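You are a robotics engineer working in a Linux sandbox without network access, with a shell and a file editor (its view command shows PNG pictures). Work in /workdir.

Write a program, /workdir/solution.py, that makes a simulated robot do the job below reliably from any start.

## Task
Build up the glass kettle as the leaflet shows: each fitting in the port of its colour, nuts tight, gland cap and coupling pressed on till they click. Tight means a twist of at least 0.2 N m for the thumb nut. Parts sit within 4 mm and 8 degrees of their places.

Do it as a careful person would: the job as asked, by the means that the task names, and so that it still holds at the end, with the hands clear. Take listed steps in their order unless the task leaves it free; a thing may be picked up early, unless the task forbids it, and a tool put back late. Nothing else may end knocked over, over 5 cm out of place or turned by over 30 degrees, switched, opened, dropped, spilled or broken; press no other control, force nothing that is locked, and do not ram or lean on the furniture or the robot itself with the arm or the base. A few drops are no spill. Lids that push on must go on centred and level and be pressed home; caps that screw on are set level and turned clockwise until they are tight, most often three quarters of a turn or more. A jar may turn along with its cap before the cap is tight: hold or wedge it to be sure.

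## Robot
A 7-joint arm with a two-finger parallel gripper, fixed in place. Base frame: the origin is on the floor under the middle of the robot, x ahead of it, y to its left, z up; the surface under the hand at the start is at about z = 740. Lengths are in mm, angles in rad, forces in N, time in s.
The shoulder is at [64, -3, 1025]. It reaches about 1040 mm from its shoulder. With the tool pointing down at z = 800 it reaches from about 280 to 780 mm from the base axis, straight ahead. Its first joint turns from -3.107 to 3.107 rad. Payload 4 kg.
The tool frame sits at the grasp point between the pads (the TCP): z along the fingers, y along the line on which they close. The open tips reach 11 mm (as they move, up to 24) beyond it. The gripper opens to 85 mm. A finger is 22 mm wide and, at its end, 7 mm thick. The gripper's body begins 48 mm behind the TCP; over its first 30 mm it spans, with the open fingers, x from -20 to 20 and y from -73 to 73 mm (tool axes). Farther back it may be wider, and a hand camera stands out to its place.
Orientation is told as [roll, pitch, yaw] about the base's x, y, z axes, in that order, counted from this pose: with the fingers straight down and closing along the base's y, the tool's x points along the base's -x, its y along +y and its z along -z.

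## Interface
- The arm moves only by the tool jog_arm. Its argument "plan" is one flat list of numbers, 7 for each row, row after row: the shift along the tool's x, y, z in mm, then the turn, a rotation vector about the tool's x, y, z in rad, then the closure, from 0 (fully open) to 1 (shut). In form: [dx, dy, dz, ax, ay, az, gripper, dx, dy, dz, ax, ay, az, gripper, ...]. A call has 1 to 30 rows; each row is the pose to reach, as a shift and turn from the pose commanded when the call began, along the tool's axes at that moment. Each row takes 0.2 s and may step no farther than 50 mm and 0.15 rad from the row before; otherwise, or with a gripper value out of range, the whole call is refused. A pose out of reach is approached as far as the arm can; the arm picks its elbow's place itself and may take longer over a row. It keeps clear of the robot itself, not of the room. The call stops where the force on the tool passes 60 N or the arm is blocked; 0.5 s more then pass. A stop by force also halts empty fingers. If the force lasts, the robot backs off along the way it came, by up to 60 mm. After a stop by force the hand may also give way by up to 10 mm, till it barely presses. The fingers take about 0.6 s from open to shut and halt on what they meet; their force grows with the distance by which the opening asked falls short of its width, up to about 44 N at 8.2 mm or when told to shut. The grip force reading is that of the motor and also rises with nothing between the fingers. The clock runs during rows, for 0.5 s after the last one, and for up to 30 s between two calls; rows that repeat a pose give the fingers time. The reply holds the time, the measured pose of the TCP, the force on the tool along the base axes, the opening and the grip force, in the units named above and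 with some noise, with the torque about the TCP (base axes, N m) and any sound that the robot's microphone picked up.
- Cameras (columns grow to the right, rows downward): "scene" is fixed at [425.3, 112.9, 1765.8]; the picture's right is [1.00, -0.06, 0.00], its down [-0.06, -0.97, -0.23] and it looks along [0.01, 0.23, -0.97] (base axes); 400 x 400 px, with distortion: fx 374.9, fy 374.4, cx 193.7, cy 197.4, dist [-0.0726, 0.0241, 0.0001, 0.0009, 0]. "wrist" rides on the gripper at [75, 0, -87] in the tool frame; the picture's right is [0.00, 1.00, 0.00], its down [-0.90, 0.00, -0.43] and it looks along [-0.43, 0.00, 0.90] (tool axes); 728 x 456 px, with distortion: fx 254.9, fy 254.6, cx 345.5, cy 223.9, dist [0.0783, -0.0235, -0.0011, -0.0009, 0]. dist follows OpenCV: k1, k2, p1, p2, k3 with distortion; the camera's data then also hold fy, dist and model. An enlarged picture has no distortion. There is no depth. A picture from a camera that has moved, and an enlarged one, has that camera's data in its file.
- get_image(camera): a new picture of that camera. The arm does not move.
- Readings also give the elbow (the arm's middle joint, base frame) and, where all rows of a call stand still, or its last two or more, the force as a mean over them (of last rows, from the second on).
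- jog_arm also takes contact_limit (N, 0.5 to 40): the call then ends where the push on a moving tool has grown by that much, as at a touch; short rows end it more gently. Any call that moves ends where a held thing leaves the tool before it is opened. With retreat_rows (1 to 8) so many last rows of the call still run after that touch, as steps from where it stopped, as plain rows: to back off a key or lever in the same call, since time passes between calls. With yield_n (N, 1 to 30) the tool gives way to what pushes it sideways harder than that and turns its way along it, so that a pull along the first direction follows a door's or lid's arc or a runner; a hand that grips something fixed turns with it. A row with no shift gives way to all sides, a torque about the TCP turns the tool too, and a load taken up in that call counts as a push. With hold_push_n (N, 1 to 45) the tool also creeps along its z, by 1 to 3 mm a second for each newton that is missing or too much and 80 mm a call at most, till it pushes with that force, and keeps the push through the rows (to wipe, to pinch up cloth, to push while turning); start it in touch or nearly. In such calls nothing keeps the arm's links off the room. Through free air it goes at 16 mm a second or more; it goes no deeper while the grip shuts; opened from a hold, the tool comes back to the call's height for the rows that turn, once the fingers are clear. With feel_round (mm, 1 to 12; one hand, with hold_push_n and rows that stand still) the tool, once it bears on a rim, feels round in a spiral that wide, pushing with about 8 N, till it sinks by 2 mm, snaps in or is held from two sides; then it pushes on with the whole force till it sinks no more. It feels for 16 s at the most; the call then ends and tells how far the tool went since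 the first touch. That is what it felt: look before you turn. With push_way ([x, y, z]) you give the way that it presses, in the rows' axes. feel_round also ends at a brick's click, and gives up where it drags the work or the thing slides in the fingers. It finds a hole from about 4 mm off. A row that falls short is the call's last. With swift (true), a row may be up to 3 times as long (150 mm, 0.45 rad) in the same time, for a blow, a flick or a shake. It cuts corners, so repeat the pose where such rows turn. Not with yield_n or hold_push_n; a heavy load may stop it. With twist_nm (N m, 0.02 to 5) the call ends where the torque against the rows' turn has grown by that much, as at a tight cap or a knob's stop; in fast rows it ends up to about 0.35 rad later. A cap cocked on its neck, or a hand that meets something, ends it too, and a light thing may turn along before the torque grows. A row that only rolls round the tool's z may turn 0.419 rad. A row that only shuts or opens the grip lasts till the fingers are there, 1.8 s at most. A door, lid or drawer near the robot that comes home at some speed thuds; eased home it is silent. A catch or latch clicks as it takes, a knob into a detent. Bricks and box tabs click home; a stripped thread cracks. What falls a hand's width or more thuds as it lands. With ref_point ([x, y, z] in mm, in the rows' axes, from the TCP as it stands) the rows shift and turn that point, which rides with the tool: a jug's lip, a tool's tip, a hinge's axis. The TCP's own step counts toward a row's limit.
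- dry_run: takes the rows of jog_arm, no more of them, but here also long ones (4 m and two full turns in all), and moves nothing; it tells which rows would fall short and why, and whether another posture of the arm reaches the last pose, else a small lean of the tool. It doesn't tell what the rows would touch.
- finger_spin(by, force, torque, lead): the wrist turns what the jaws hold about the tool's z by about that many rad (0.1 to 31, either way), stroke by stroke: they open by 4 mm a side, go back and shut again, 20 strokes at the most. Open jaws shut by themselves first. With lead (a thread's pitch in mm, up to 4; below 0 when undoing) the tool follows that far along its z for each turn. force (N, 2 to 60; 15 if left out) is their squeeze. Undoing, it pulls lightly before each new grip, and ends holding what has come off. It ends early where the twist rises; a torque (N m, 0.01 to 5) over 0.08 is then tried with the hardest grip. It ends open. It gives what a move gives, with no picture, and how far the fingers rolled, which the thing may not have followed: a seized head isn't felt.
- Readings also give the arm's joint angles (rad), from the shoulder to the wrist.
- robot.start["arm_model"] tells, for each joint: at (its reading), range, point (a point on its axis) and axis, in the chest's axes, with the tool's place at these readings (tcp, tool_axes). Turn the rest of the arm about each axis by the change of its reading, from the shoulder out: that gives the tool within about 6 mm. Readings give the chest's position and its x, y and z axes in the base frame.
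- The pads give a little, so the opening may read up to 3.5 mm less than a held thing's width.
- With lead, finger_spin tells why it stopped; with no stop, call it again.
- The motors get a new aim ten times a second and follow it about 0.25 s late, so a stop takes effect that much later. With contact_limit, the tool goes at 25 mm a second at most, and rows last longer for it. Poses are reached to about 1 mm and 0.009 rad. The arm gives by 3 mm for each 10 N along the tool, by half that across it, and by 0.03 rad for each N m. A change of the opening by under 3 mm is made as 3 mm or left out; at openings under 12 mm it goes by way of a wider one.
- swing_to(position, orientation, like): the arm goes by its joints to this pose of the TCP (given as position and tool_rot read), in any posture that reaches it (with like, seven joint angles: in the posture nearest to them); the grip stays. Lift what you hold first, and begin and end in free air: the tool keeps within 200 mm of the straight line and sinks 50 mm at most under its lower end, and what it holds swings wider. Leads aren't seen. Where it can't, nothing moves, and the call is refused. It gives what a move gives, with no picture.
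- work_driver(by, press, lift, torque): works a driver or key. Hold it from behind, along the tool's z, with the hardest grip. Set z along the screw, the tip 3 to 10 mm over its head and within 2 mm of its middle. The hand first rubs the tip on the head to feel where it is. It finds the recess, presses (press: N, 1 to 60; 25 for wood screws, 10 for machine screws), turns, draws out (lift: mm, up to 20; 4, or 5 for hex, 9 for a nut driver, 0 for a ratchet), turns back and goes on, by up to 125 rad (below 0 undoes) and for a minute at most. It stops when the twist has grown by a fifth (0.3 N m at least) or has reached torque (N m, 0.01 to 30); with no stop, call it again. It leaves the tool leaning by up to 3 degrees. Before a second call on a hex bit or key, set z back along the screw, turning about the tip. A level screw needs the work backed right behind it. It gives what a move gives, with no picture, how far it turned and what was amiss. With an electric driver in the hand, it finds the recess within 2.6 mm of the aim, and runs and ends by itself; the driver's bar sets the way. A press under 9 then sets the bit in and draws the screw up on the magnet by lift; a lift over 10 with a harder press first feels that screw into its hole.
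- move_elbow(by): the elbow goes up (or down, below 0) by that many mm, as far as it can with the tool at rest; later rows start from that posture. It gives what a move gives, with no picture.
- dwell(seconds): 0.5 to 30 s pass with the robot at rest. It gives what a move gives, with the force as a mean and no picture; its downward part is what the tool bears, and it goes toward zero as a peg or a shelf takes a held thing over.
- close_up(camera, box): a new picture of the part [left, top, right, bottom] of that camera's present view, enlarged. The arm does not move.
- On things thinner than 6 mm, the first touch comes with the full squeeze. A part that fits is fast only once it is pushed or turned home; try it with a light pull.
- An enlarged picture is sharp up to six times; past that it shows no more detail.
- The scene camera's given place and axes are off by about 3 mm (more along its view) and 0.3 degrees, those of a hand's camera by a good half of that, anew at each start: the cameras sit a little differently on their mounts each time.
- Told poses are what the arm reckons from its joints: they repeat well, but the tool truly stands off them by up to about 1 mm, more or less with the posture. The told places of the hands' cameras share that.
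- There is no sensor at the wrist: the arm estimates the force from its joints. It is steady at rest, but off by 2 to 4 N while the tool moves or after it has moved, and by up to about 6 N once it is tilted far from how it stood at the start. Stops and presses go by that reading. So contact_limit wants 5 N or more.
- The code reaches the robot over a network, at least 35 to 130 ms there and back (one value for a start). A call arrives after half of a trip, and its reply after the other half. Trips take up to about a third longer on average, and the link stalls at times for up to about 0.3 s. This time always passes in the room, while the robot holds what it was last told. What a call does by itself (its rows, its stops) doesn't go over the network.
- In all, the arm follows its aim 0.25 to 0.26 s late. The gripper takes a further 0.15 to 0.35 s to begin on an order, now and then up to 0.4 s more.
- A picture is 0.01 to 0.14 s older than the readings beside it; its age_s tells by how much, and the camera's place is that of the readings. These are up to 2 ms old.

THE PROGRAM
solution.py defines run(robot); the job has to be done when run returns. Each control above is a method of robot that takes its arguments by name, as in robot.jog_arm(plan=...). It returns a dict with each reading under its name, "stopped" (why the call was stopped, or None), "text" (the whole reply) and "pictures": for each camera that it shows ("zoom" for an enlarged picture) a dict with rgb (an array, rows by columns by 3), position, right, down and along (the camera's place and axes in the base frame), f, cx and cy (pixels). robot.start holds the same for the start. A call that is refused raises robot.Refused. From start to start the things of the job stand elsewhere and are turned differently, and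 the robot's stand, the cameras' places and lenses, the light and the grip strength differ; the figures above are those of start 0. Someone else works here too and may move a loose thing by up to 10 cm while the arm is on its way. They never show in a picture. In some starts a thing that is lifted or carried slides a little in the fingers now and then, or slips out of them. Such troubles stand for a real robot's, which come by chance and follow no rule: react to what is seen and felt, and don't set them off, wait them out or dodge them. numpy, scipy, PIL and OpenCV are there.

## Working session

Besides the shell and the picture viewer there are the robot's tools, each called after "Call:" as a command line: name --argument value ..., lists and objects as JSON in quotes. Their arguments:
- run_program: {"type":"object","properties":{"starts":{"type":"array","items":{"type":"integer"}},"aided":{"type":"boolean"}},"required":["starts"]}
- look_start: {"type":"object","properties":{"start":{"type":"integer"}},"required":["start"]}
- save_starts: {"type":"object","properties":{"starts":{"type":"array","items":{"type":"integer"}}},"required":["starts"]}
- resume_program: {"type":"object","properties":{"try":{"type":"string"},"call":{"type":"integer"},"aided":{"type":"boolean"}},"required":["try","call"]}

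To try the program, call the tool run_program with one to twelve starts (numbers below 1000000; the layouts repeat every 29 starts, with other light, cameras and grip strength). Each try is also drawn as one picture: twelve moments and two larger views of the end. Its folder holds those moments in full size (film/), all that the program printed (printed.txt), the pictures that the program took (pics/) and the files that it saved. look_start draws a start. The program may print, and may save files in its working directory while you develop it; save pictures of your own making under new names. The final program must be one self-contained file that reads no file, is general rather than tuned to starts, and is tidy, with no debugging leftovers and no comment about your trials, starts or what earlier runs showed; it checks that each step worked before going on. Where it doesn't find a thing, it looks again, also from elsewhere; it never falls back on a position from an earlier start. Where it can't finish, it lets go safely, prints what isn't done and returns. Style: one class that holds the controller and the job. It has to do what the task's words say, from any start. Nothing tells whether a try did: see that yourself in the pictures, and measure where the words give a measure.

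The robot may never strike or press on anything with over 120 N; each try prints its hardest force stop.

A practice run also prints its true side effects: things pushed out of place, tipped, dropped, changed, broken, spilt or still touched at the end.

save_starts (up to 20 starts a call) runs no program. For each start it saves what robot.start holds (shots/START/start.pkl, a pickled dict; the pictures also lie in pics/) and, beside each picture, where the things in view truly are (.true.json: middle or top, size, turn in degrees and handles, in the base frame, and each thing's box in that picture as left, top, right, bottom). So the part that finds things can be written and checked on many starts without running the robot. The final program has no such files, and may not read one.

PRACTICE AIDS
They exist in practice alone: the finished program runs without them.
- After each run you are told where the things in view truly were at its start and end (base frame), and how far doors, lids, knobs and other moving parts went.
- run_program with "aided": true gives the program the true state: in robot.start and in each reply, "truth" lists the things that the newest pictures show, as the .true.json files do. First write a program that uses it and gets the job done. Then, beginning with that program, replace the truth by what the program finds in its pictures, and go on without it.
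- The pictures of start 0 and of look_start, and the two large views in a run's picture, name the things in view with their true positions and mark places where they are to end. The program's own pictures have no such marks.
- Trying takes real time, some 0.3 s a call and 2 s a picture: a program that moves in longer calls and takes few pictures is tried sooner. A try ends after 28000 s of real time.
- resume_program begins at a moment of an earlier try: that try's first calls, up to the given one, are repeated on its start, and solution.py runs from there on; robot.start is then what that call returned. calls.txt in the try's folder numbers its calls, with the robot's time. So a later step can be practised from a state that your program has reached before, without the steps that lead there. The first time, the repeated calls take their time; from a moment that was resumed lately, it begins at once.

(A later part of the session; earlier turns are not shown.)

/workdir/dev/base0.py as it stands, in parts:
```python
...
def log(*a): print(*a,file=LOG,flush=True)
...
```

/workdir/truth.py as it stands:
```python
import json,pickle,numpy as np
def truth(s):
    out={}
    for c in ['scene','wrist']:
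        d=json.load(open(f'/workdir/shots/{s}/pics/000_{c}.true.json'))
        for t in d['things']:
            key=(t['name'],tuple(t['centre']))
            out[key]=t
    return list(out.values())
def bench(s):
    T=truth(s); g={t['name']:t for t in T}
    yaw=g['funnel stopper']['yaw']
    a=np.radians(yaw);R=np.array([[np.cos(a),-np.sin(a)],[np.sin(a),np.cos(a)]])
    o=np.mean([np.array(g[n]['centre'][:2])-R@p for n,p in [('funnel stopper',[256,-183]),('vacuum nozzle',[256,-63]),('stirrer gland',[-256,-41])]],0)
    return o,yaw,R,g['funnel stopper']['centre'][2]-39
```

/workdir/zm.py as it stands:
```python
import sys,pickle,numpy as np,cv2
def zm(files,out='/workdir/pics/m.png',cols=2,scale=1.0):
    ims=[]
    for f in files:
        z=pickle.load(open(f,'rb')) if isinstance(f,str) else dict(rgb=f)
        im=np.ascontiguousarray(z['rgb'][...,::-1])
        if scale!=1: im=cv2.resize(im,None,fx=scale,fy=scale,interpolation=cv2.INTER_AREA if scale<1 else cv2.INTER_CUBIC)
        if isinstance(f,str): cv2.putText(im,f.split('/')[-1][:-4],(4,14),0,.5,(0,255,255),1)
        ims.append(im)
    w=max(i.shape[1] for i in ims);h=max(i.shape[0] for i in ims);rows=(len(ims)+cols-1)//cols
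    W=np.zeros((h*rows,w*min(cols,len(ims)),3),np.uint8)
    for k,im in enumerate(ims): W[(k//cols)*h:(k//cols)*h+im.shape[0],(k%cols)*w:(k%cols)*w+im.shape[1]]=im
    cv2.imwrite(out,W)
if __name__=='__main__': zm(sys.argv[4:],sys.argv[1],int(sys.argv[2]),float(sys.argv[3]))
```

View /workdir/pics/m.png

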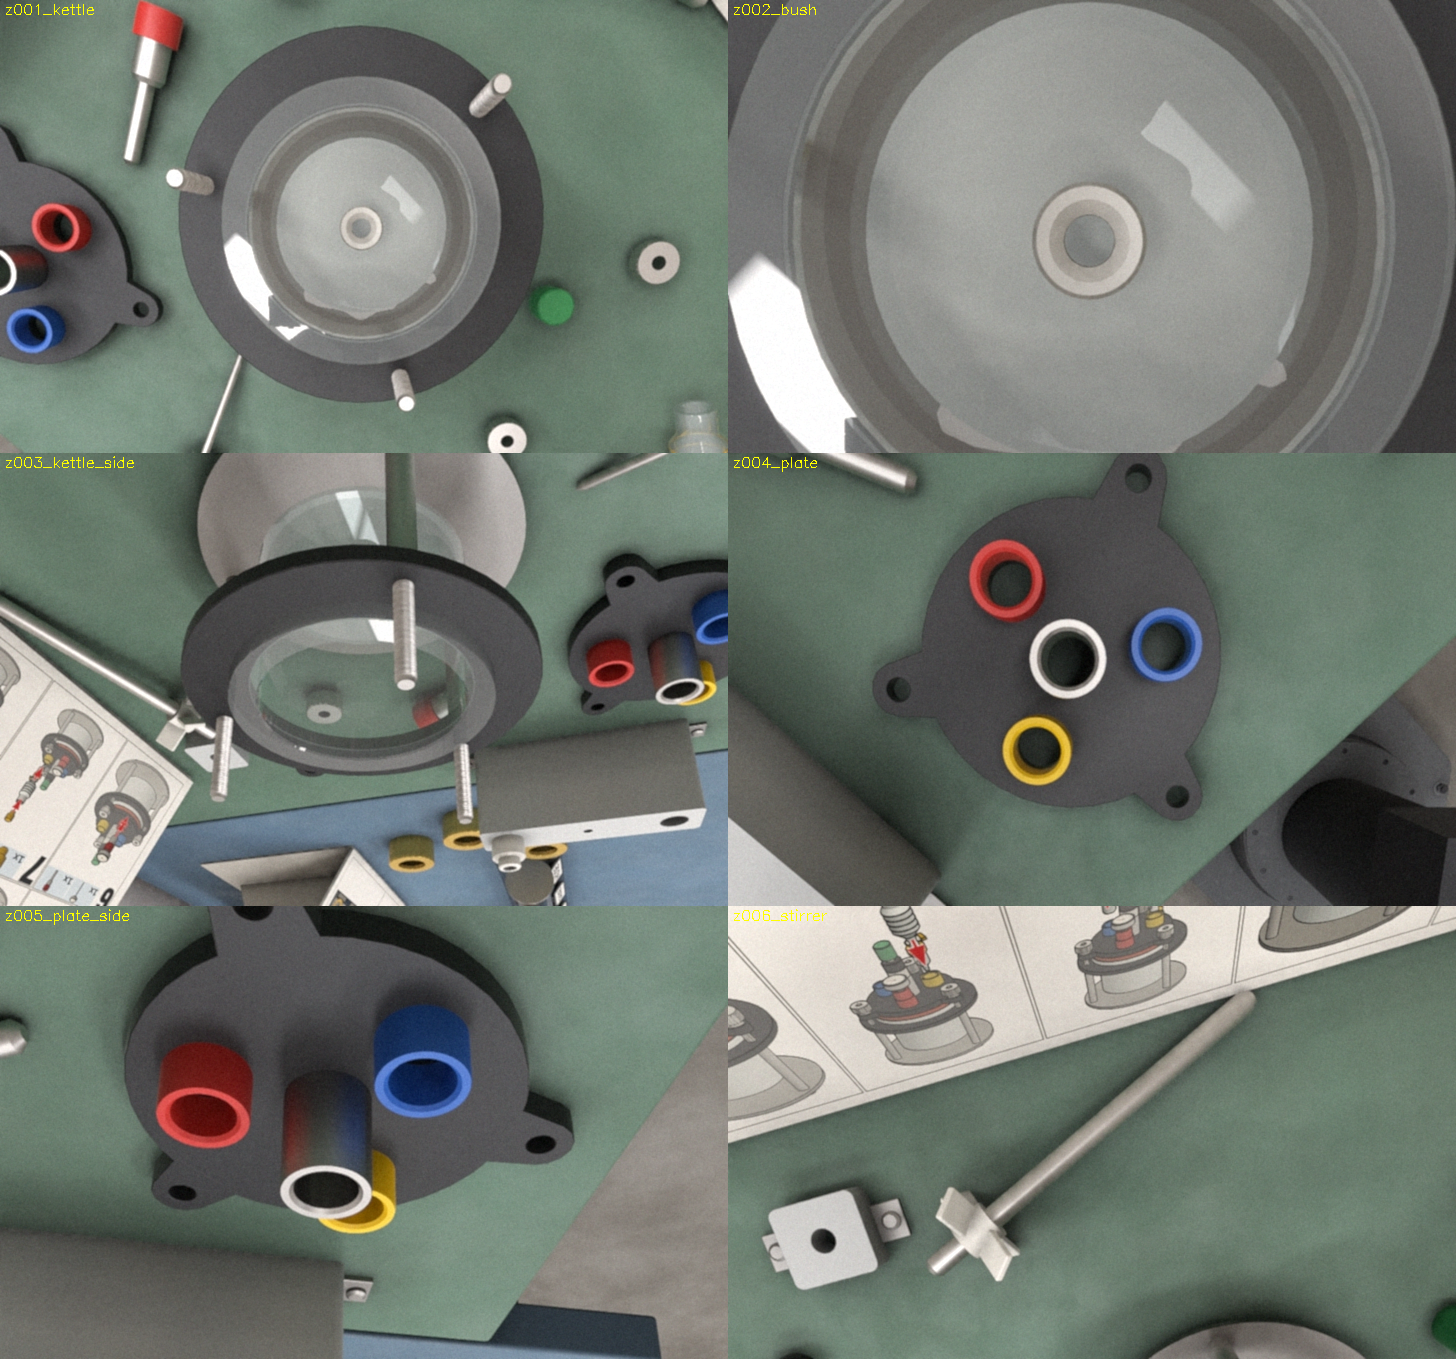

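View /workdir/pics/m2.png

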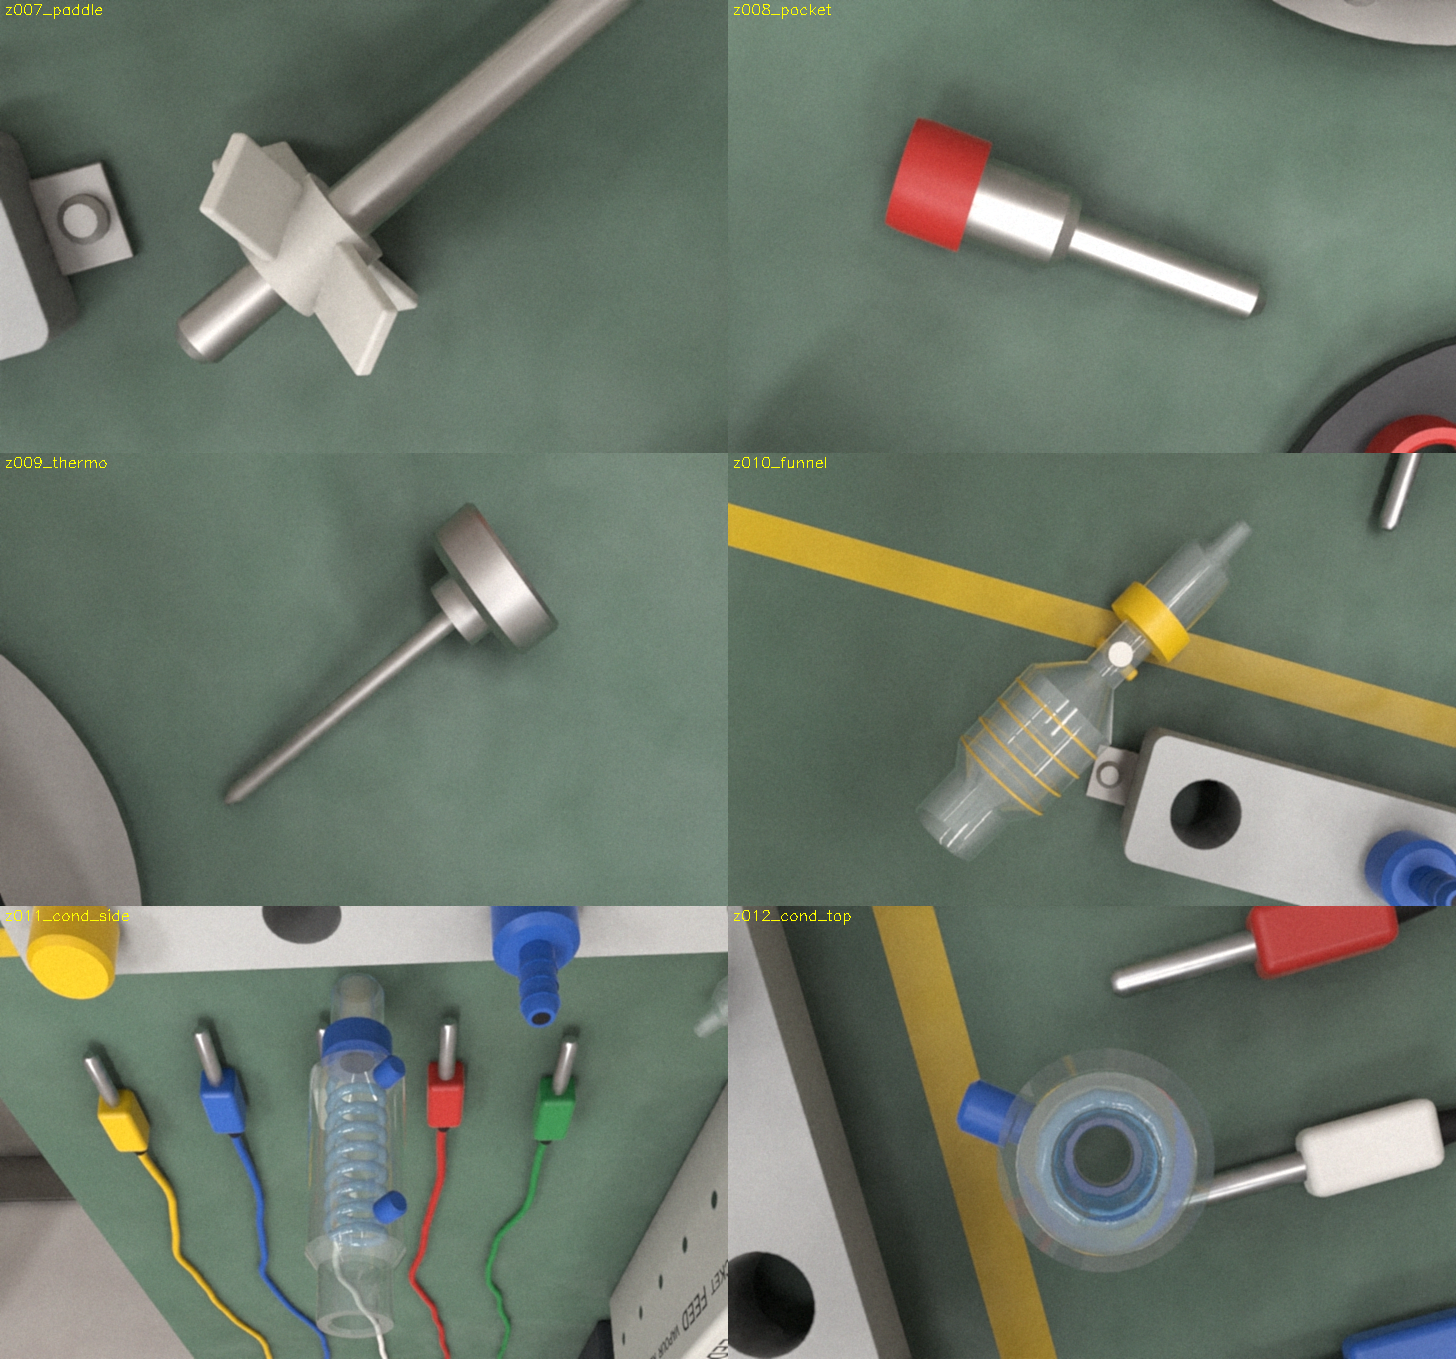

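View /workdir/pics/m3.png

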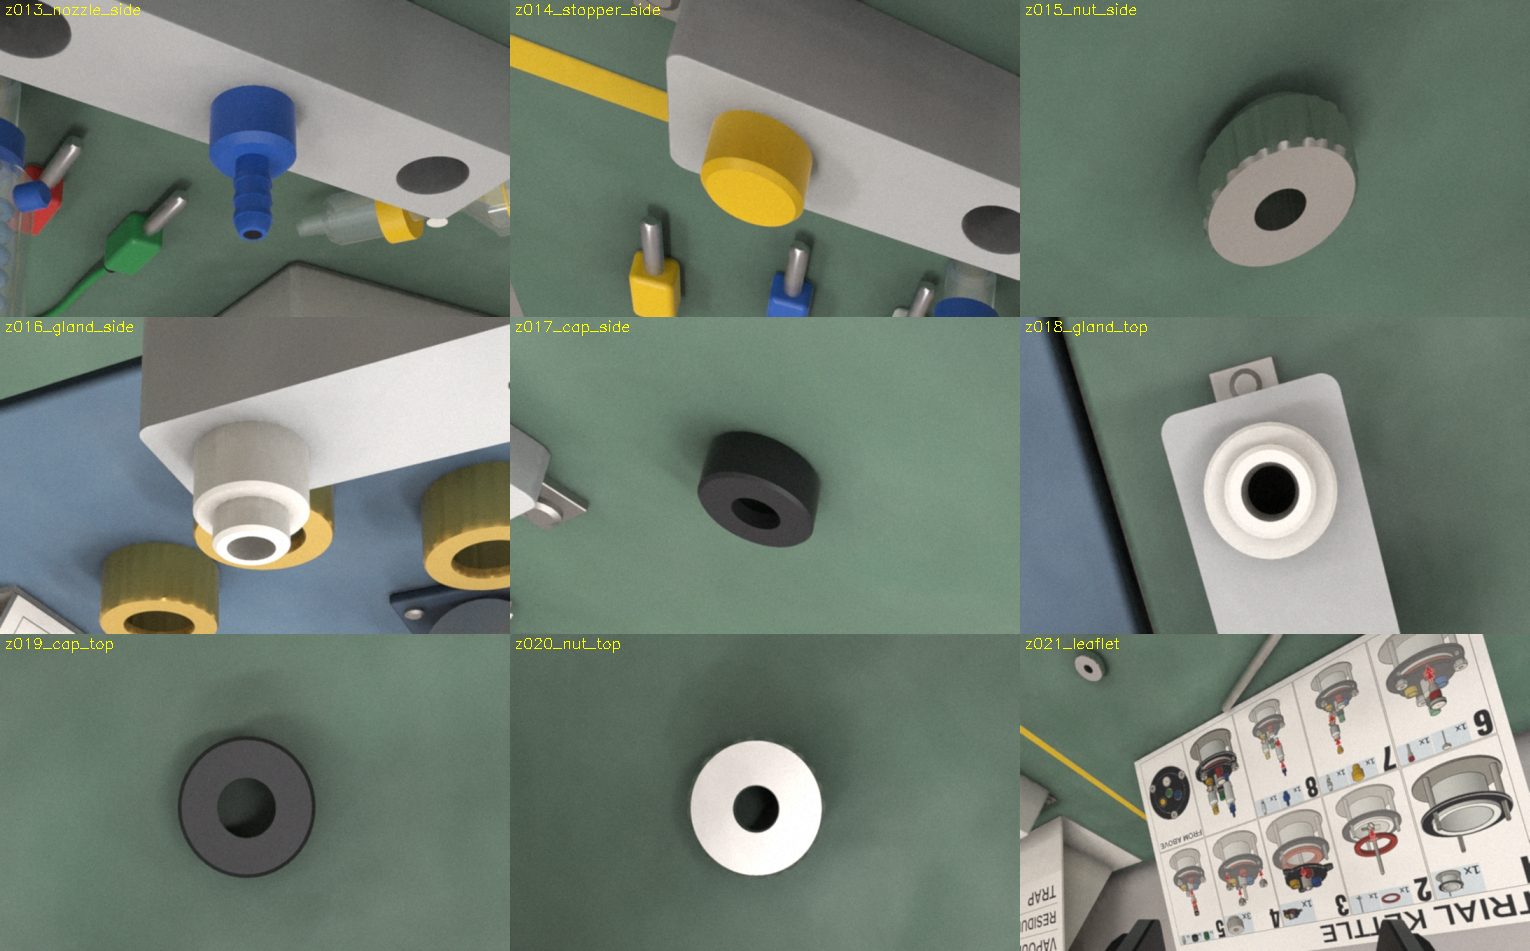

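View /workdir/pics/m4.png

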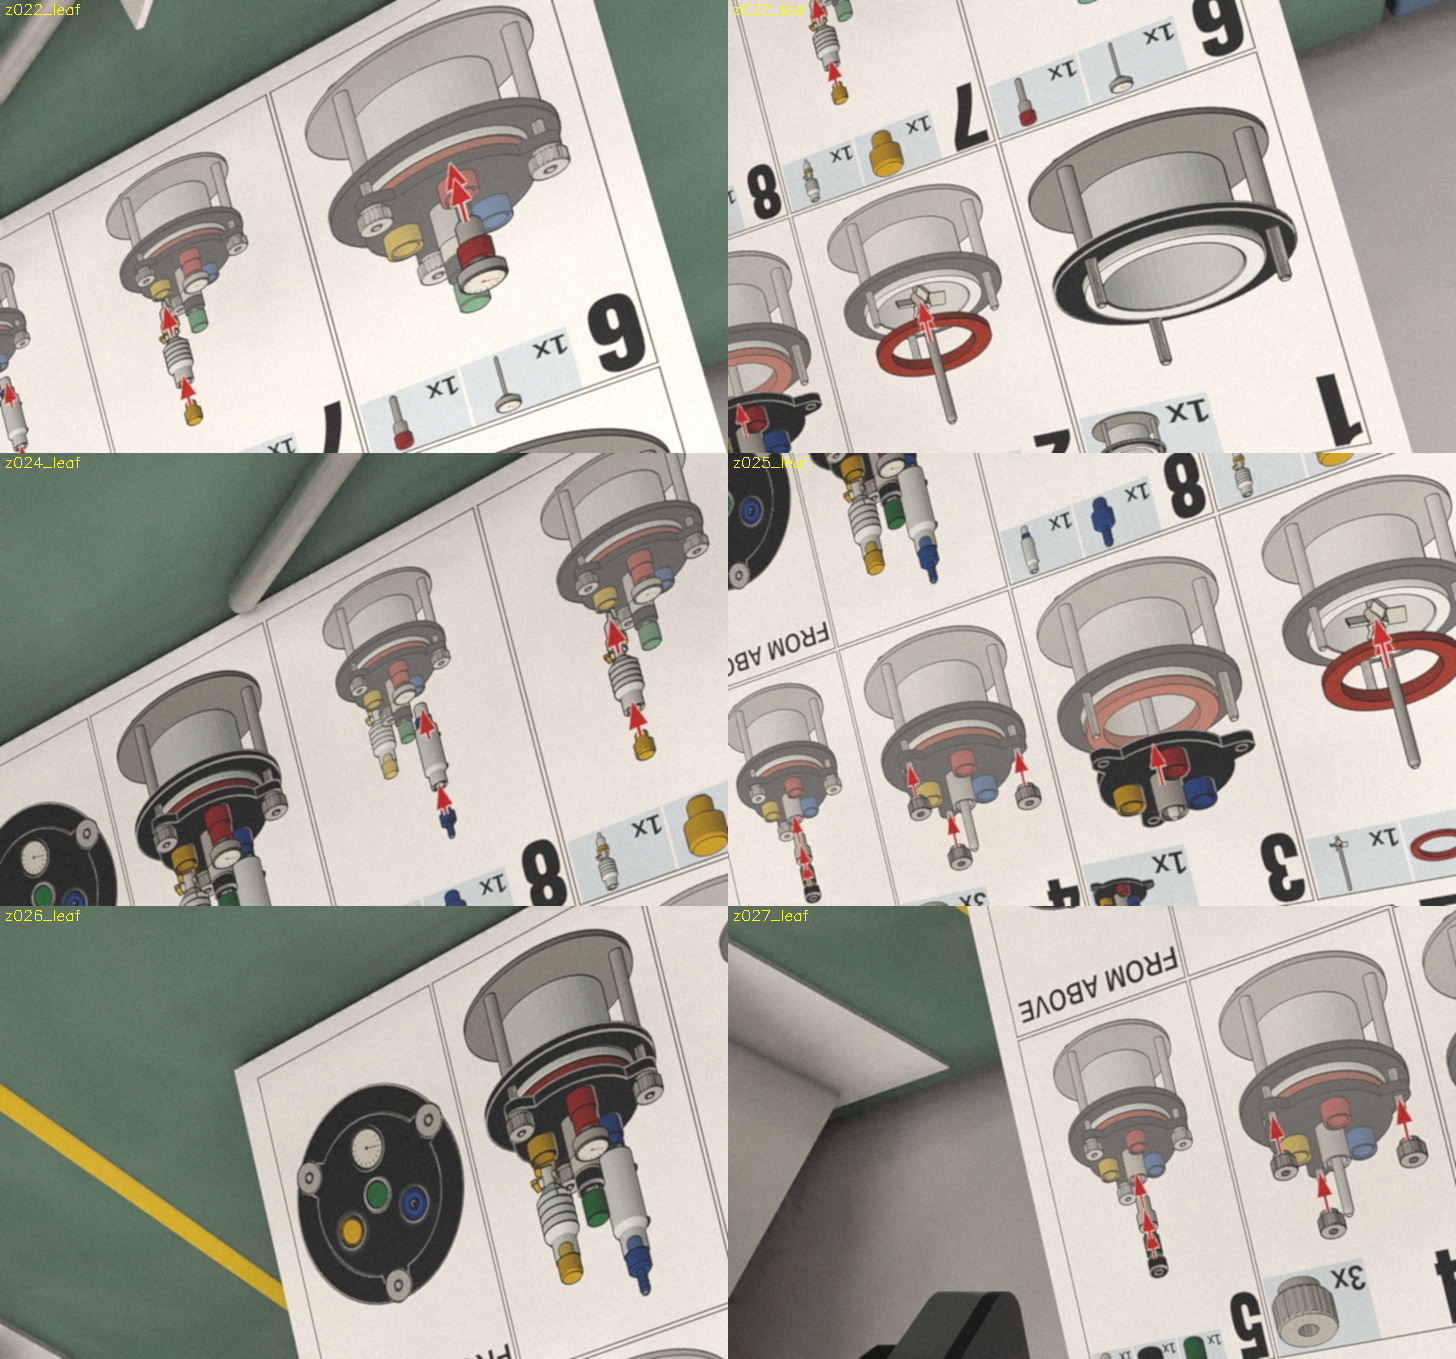

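```bash
cd /workdir
cat > dev/meas.py <<'E'
import pickle,numpy as np,cv2,sys
sys.path.insert(0,'/workdir')
def project(pic,X):
    A=np.array([pic['right'],pic['down'],pic['along']]); c=(X-pic['position'])@A.T
    return np.stack([pic['f']*c[...,0]/c[...,2]+pic['cx'],pic['f']*c[...,1]/c[...,2]+pic['cy']],-1)
def ray(pic,u):
    d=pic['along']+pic['right']*(u[0]-pic['cx'])/pic['f']+pic['down']*(u[1]-pic['cy'])/pic['f']; return d/np.linalg.norm(d)
def onz(pic,u,z):
    d=ray(pic,u); return pic['position']+d*(z-pic['position'][2])/d[2]
def rect(pic,o,a,b,ra,rb,s=8,grid=10):
    A,B=np.meshgrid(np.arange(ra[0]*s,ra[1]*s)/s,np.arange(rb[0]*s,rb[1]*s)/s)
    u=project(pic,o+A[...,None]*a+B[...,None]*b).astype(np.float32)
    im=cv2.remap(pic['rgb'],u[...,0],u[...,1],cv2.INTER_CUBIC).copy()
    for k in range(int(ra[0]),int(ra[1])):
        x=int((k-ra[0])*s); L=14 if k%10==0 else 8 if k%5==0 else 3
        for y in (0,int(-rb[0]*s)): cv2.line(im,(x,y),(x,y+L),(0,255,255),1)
        if k%grid==0: cv2.putText(im,str(k),(x+2,24),0,.4,(0,255,255),1)
    for k in range(int(rb[0]),int(rb[1])):
        y=int((k-rb[0])*s); L=14 if k%10==0 else 8 if k%5==0 else 3
        cv2.line(im,(0,y),(L,y),(0,255,255),1)
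    return im
def side(pic,o,a,ra,r,s=8):
    a=a/np.linalg.norm(a); b=np.cross(a,pic['position']-o); b/=np.linalg.norm(b)
    return rect(pic,o,a,b,ra,(-r,r),s)
L=lambda n,d='runs/006_start0':pickle.load(open(__import__('glob').glob(f'/workdir/{d}/z{n:03d}*')[0],'rb'))
E
python3 - <<'E'
import sys; sys.path.insert(0,'/workdir/dev')
from meas import *
from zm import zm
ims=[]
def ly(n,tip,zt,head,zh,length,r):
    p=L(n); t=onz(p,tip,740+zt); h=onz(p,head,740+zh); print(n,np.linalg.norm(h-t),(h+t)/2)
    ims.append(side(p,t,h-t,(-4,length),r))
ly(8,(1260-728,301),4.5,(901-728,170),13,180,14)
ly(9,(225,801-453),1.7,(514,563-453),18,180,19)
ly(10,(1246-728,525-453),12,(941-728,839-453),19,180,19)
ly(6,(931-728,1271-906),24,(1252-728,995-906),5,184,26)
W=np.vstack([np.pad(i,((0,0),(0,1504-i.shape[1]),(0,0))) for i in ims]); cv2.imwrite('/workdir/pics/m.png',W[...,::-1])
ims=[]
p=L(1); c=onz(p,(361,214),838); ims.append(rect(p,c,np.array([1,0,0]),np.array([0,-1,0]),(-90,90),(-90,90),4))
for u in [(175,178),(502,83),(406,403)]: print('stud',onz(p,u,880))
for u in [(207,187),(479,108),(401,378)]: print('studfoot',[onz(p,u,z).round(1) for z in (830,835,840)])
print(c,onz(p,(361,228),755), p['position'])
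p=L(4); c=onz(p,(1070-728,651-453),752); ims.append(rect(p,c,np.array([1,0,0]),np.array([0,-1,0]),(-90,90),(-90,90),4)); print(c,p['position'])
zm(ims,'/workdir/pics/m2.png')
E
```

```text
8 83.70778700769667 [319.16141124 486.32243077 748.75      ]
9 89.89775523574507 [351.83543519 294.38455506 749.85      ]
10 132.2934523510396 [668.93257145 239.69325786 755.5       ]
6 181.57322302408548 [548.00674546 563.11546057 754.5       ]
stud [373.39911714 424.78901417 880.        ]
stud [493.67525812 457.46492892 880.        ]
stud [461.38080196 336.80760837 880.        ]
studfoot [array([372.5, 424.5, 830. ]), array([373.8, 424.2, 835. ]), array([375.1, 423.9, 840. ])]
studfoot [array([495.3, 458.1, 830. ]), array([494.3, 457.2, 835. ]), array([493.4, 456.3, 840. ])]
studfoot [array([462.8, 334.2, 830. ]), array([462.4, 335.5, 835. ]), array([462. , 336.8, 840. ])]
[442.89892855 412.56232308 838.        ] [442.98965673 405.92539966 755.        ] [ 442.6  408.2 1108.4]
[241.96393023 387.43265342 752.        ] [232.3 378.9 991.3]
```

View /workdir/pics/m.png

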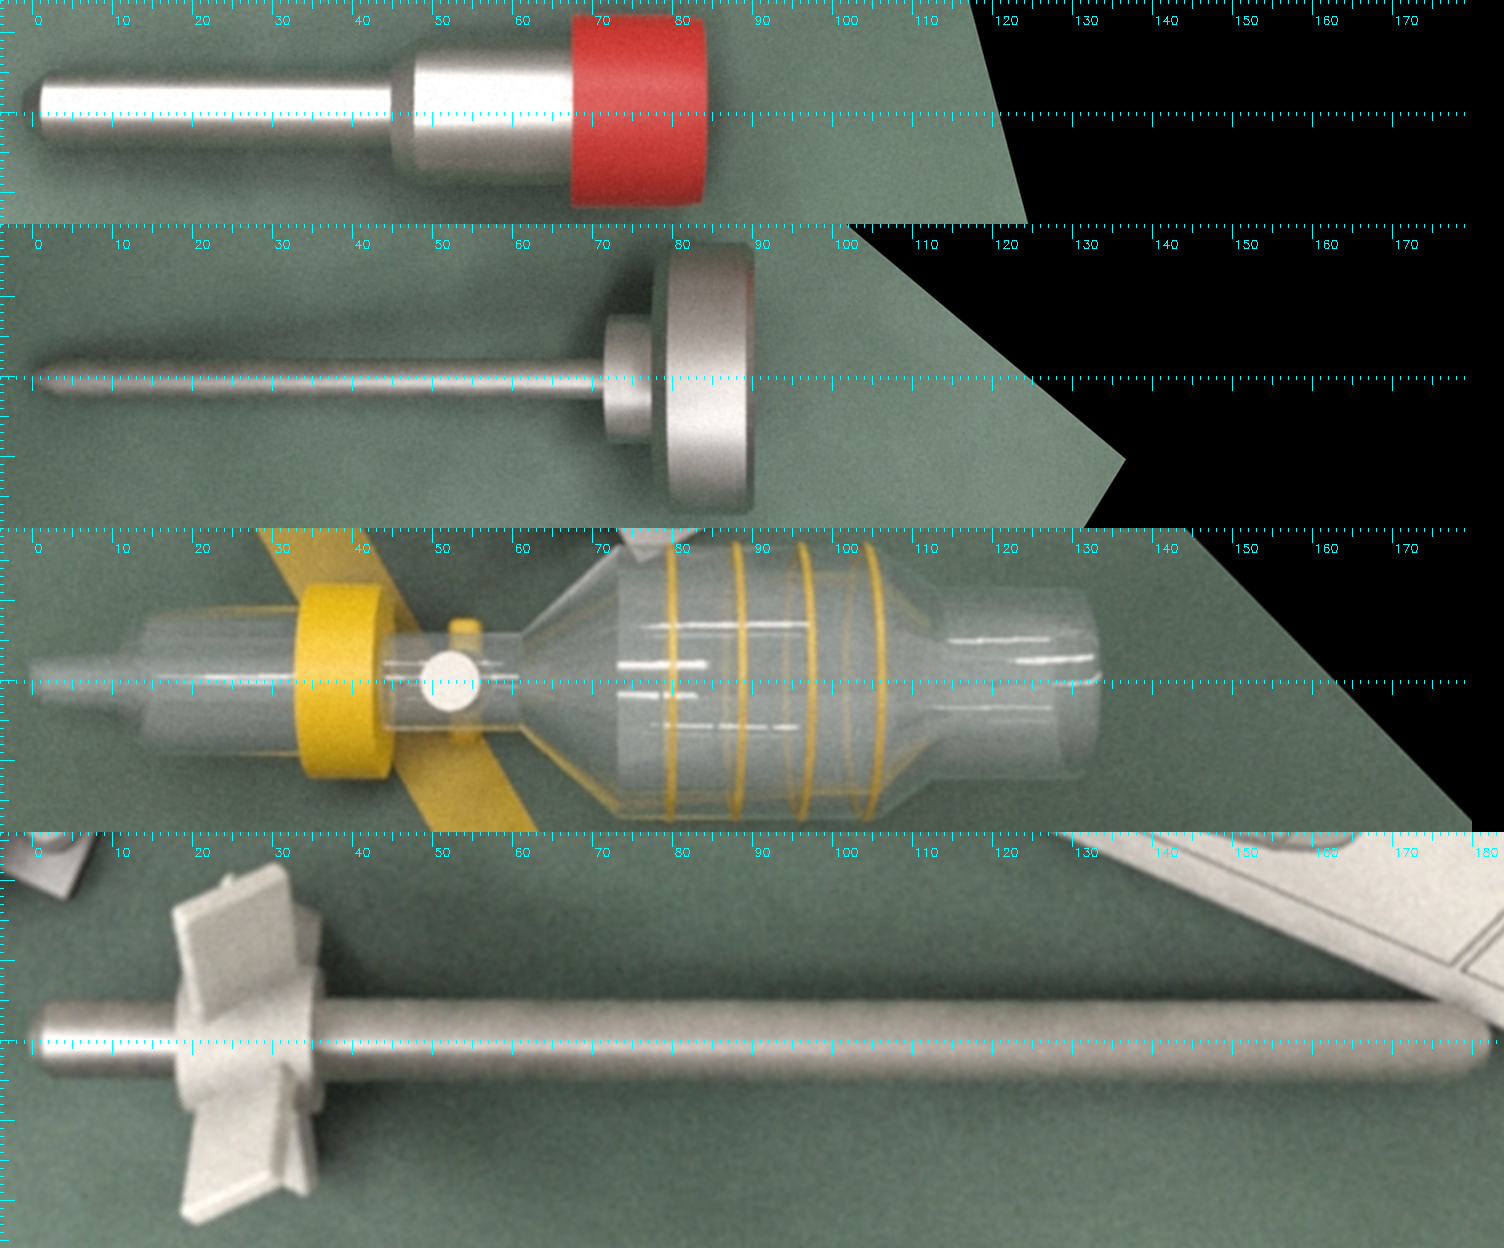

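```bash
cd /workdir; cat >> dev/meas.py <<'E'
def circ(im,pic,c,r,col=(0,255,255),a=np.array([0,0,1.]),s=1):
    e=np.cross(a,[1,0,0.3]);e/=np.linalg.norm(e);f=np.cross(a,e);t=np.linspace(0,2*np.pi,int(20+r*3))[:,None]
    for u in project(pic,np.array(c)+r*(np.cos(t)*e+np.sin(t)*f)): cv2.circle(im,tuple(((u+.5)*s*16-8).astype(int)),8,col,-1,cv2.LINE_AA,4)
def rim(pic,pts,z=None,r=None,c=None):
    """fit a level circle to picture points, with its z or r known"""
    from scipy.optimize import least_squares
    def res(x):
        zz=x[2] if z is None else z; rr=x[2] if r is None else r
        return [np.linalg.norm(onz(pic,u,zz)[:2]-x[:2])-rr for u in pts]
    x0=np.r_[np.mean([onz(pic,u,z or c)[:2] for u in pts],0),c if z is None else 20]
    s=least_squares(res,x0); return s.x.round(2),np.abs(s.fun).max().round(2)
E
python3 - <<'E'
import sys; sys.path.insert(0,'/workdir/dev')
from meas import *
from zm import zm
Z=np.array([0,0,1.])
ims=[]
def up(n,top,z,ra,r,s=8):
    p=L(n); t=onz(p,top,z); print(n,t,p['position'],'elev',np.degrees(np.arcsin((p['position'][2]-z)/np.linalg.norm(p['position']-t))).round(1))
    ims.append(side(p,np.r_[t[:2],740],Z,ra,r,s)); return t
up(13,(253/.7,234/.7),813,(30,85),20)
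up(14,((751-510)/.7,197/.7),794,(30,85),20)
up(16,(251/.7,(548-317)/.7),840,(60,115),20)
up(15,((1280-1020)/.7,209/.7),757,(-20,35),20)
up(17,((756-510)/.7,(514-317)/.7),754,(-20,35),20)
up(5,(326,1191-906),784,(0,55),20)
a=np.vstack([np.hstack(ims[:3]),np.hstack(ims[3:])]); ims=[]
up(11,(355,1325-906),866,(-15,150),28)
cv2.imwrite('/workdir/pics/m.png',np.vstack([a,ims[0]])[...,::-1])
p=L(1)
print('flange',rim(p,[(179,214),(543,214),(361,26),(361,402)],r=83,c=834))
print('glass o',rim(p,[(222,218),(501,218),(361,76),(361,364)],z=845),'i',rim(p,[(252,222),(471,222),(361,110),(361,336)],z=845))
p=L(2); print('bush',rim(p,[(1036-728,240),(1143-728,240),(1089-728,186),(1089-728,296)],z=765),rim(p,[(1064-728,240),(1115-728,240),(1089-728,215),(1089-728,267)],z=755))
p=L(3)
print('flange',rim(p,[(180,668-453),(542,665-453),(361,560-453),(361,773-453)],r=83,c=834))
for z in (838,842,846): print('glass',z,rim(p,[(228,693-453),(496,693-453),(361,618-453),(361,769-453)],z=z))
for u in [(406,683-453),(218,797-453),(466,820-453)]: print('stud',onz(p,u,880))
print('stud foot',[onz(p,(403,586-453),z).round(1) for z in (830,834,838)])
p=L(4)
for z in (748,752): print('disc',z,rim(p,[(921-728,651-453),(1221-728,651-453),(1070-728,496-453),(1070-728,807-453)],z=z))
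for n,u,z in [('lug',(898,688),752),('lug',(1138,477),752),('lug',(1178,797),752),('red',(1005,579),768),('blue',(1167,644),768),('yel',(1037,751),768),('mid',(1068,658),784)]: print(n,onz(p,(u[0]-728,u[1]-453),z).round(1))
p=L(5)
for n,u,zs in [('lug',(541,1144),(748,750,752)),('lug',(182,1193),(748,750,752)),('red',(203,1115),(764,768,772)),('blue',(423,1085),(764,768,772)),('mid',(326,1191),(784,))]: print(n,[onz(p,(u[0],u[1]-906),z).round(1) for z in zs])
E
```

```text
13 [586.30416704 180.68477809 813.        ] [376.2 233.  928.7] elev 28.1
14 [498.15726495  94.70973067 794.        ] [376.2 233.  928.8] elev 36.2
16 [233.15395042 566.4893007  840.        ] [308.7 364.9 958.8] elev 28.9
15 [541.11482905 274.74590585 757.        ] [376.3 233.  928.9] elev 45.3
17 [377.83990619 636.90910529 754.        ] [308.7 365.  958.8] elev 36.1
5 [237.88179964 389.00337919 784.        ] [426.7 248.6 948.4] elev 34.9
11 [599.98451906  90.61332388 866.        ] [426.7 288.  964.7] elev 20.6
flange (array([443.03, 406.16, 834.71]), np.float64(0.03))
glass o (array([443.18, 406.24,  61.32]), np.float64(0.01)) i (array([443.16, 406.37,  48.17]), np.float64(0.0))
bush (array([443.2 , 405.7 ,  11.64]), np.float64(0.02)) (array([443.21, 405.71,   5.69]), np.float64(0.03))
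flange (array([443.6 , 412.84, 835.52]), np.float64(0.77))
glass 838 (array([439.01, 420.85,  63.93]), np.float64(0.36))
glass 842 (array([441.82, 415.43,  62.54]), np.float64(0.35))
glass 846 (array([444.63, 410.02,  61.15]), np.float64(0.34))
stud [461.75598971 343.23894422 880.        ]
stud [494.54403307 465.01207557 880.        ]
stud [371.99117241 432.43224553 880.        ]
stud foot [array([458.2, 349.1, 830. ]), array([460.5, 345.4, 834. ]), array([462.8, 341.7, 838. ])]
disc 748 (array([238.04, 387.12,  61.38]), np.float64(0.07))
disc 752 (array([237.94, 386.98,  60.37]), np.float64(0.07))
lug [227.6 457.7 752. ]
lug [304.7 361.1 752. ]
lug [181.9 342.  752. ]
red [266.6 410.2 768. ]
blue [243.8 350.5 768. ]
yel [203.8 400.2 768. ]
mid [238.3 387.  784. ]
lug [array([178.4, 344.4, 748. ]), array([180.9, 343.4, 750. ]), array([183.4, 342.5, 752. ])]
lug [array([224.4, 463.6, 748. ]), array([226.4, 461.5, 750. ]), array([228.4, 459.3, 752. ])]
red [array([266. , 413.6, 764. ]), array([269.5, 410.1, 768. ]), array([273. , 406.5, 772. ])]
blue [array([241.2, 353.3, 764. ]), array([245.2, 351. , 768. ]), array([249.2, 348.8, 772. ])]
mid [array([237.9, 389. , 784. ])]
```

View /workdir/pics/m.png

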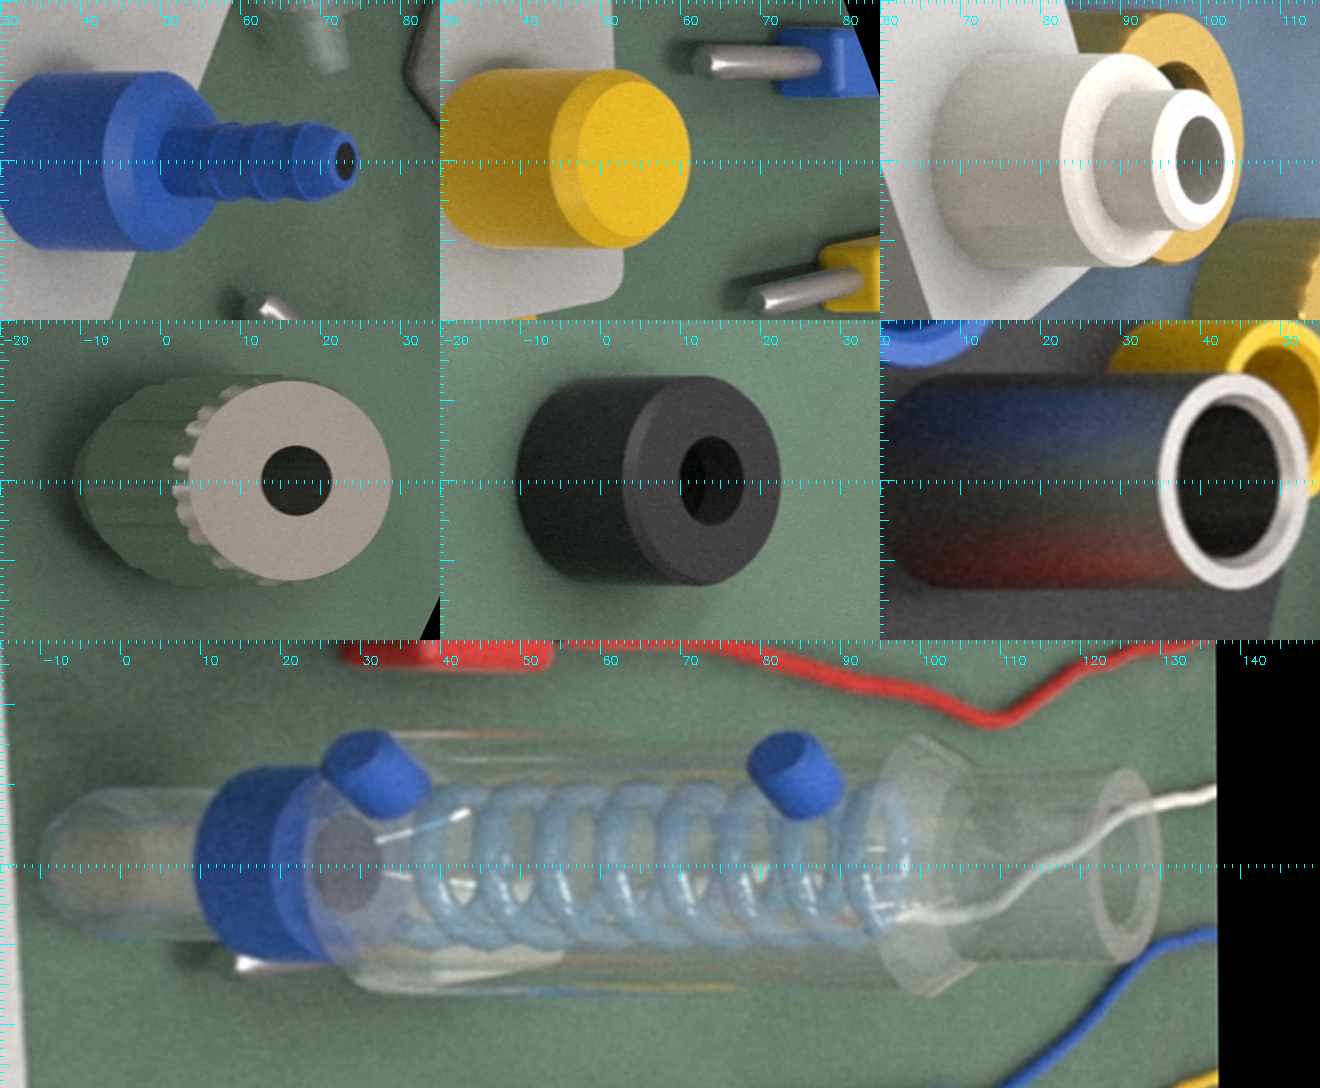

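```bash
cd /workdir
python3 - <<'E'
import pickle,numpy as np,cv2,glob
def mode(rgb):
    c=np.log(cv2.blur(rgb.astype(np.float32),(5,5))+4); u=c[...,0]-c[...,1]; v=c[...,2]-c[...,1]
    m=(u<-0.12)&(v<-0.03)&(v>-.4)&(u>-.6)
    if m.sum()<500: return None
    H,ue,ve=np.histogram2d(u[m],v[m],bins=60,range=[[-.6,0],[-.5,.1]]); H=cv2.GaussianBlur(H,(0,0),1); i,j=np.unravel_index(H.argmax(),H.shape)
    k=np.hypot(u-ue[i]-.005,v-ve[j]-.005)<0.06
    g=rgb[...,1].astype(np.float32); n=(g-cv2.blur(g,(3,3)))[k]
    return np.array([np.median(u[k]),np.median(v[k]),u[k].std(),v[k].std()]).round(3),np.percentile(rgb[k][:,1],[5,50,95]),round(1.48*np.median(np.abs(n)),1)
for s in range(0,29,2):
    st=pickle.load(open(f'shots/{s}/start.pkl','rb'))
    print(s,*mode(st['pictures']['wrist']['rgb']) or [None],'|',*mode(st['pictures']['scene']['rgb']))
for f in sorted(glob.glob('runs/006_start0/z*'))[:20:2]: print(f[-14:],*mode(pickle.load(open(f,'rb'))['rgb']) or [None])
from zm import zm
zm([pickle.load(open(f'shots/{s}/start.pkl','rb'))['pictures']['wrist']['rgb'] for s in range(1,29)][:20],cols=4,scale=.5)
E
```

```text
0 [-0.173 -0.131  0.018  0.014] [ 90. 121. 145.] 1.8 | [-0.202 -0.095  0.016  0.014] [ 76. 100. 116.] 1.8
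2 [-0.103 -0.179  0.014  0.012] [ 81. 102. 114.] 0.7 | [-0.121 -0.16   0.016  0.014] [60. 78. 88.] 1.6
4 [-0.224 -0.117  0.017  0.011] [ 73. 104. 116.] 1.0 | [-0.132 -0.182  0.017  0.014] [ 68.  88. 101.] 1.8
6 [-0.202 -0.118  0.018  0.014] [ 78. 107. 131.] 1.8 | [-0.207 -0.119  0.017  0.014] [48. 63. 73.] 0.7
8 [-0.212 -0.083  0.017  0.012] [ 71.  95. 112.] 1.5 | [-0.176 -0.107  0.016  0.012] [60. 79. 90.] 1.3
10 [-0.205 -0.134  0.016  0.013] [ 86. 112. 128.] 0.7 | [-0.204 -0.122  0.015  0.013] [ 76.  98. 113.] 1.3
12 [-0.169 -0.124  0.018  0.014] [112. 147. 176.] 2.0 | [-0.142 -0.16   0.018  0.014] [ 76.  99. 118.] 2.0
14 [-0.191 -0.136  0.017  0.011] [ 88. 119. 137.] 0.8 | [-0.176 -0.121  0.017  0.012] [ 72.  91. 107.] 0.7
16 [-0.172 -0.168  0.017  0.012] [ 80. 113. 128.] 1.2 | [-0.148 -0.123  0.017  0.012] [ 74.  95. 108.] 1.0
18 [-0.157 -0.134  0.018  0.018] [103. 130. 148.] 0.8 | [-0.16  -0.007  0.014  0.013] [ 95. 115. 130.] 1.2
20 [-0.221 -0.123  0.016  0.012] [ 82. 116. 141.] 1.2 | [-0.137 -0.147  0.018  0.013] [ 81. 109. 130.] 1.8
22 [-0.197 -0.16   0.016  0.011] [ 86. 110. 128.] 1.6 | [-0.196 -0.149  0.017  0.013] [ 84. 104. 118.] 1.6
24 [-0.178 -0.124  0.016  0.013] [ 70.  94. 105.] 1.0 | [-0.192 -0.115  0.015  0.013] [60. 78. 86.] 0.8
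26 [-0.126 -0.195  0.017  0.014] [ 71.  95. 112.] 1.8 | [-0.144 -0.191  0.017  0.014] [ 72.  97. 117.] 1.5
28 [-0.202 -0.14   0.017  0.012] [ 83. 115. 128.] 1.0 | [-0.2   -0.096  0.018  0.013] [ 73. 102. 121.] 1.8
001_kettle.pkl [-0.164 -0.127  0.015  0.015] [100. 131. 150.] 1.8
ettle_side.pkl [-0.166 -0.13   0.017  0.016] [ 75. 123. 143.] 2.0
plate_side.pkl [-0.163 -0.115  0.014  0.012] [ 70. 132. 148.] 1.8
007_paddle.pkl [-0.153 -0.119  0.015  0.012] [ 72. 107. 126.] 1.8
009_thermo.pkl [-0.156 -0.114  0.012  0.011] [ 91. 121. 137.] 1.8
_cond_side.pkl [-0.18  -0.141  0.015  0.01 ] [ 94. 124. 135.] 1.8
ozzle_side.pkl [-0.177 -0.142  0.017  0.011] [ 68. 100. 112.] 1.8
5_nut_side.pkl [-0.185 -0.14   0.012  0.01 ] [ 80. 113. 122.] 1.8
7_cap_side.pkl [-0.186 -0.139  0.011  0.008] [120. 140. 148.] 1.8
19_cap_top.pkl [-0.162 -0.122  0.014  0.01 ] [103. 121. 132.] 1.8
```

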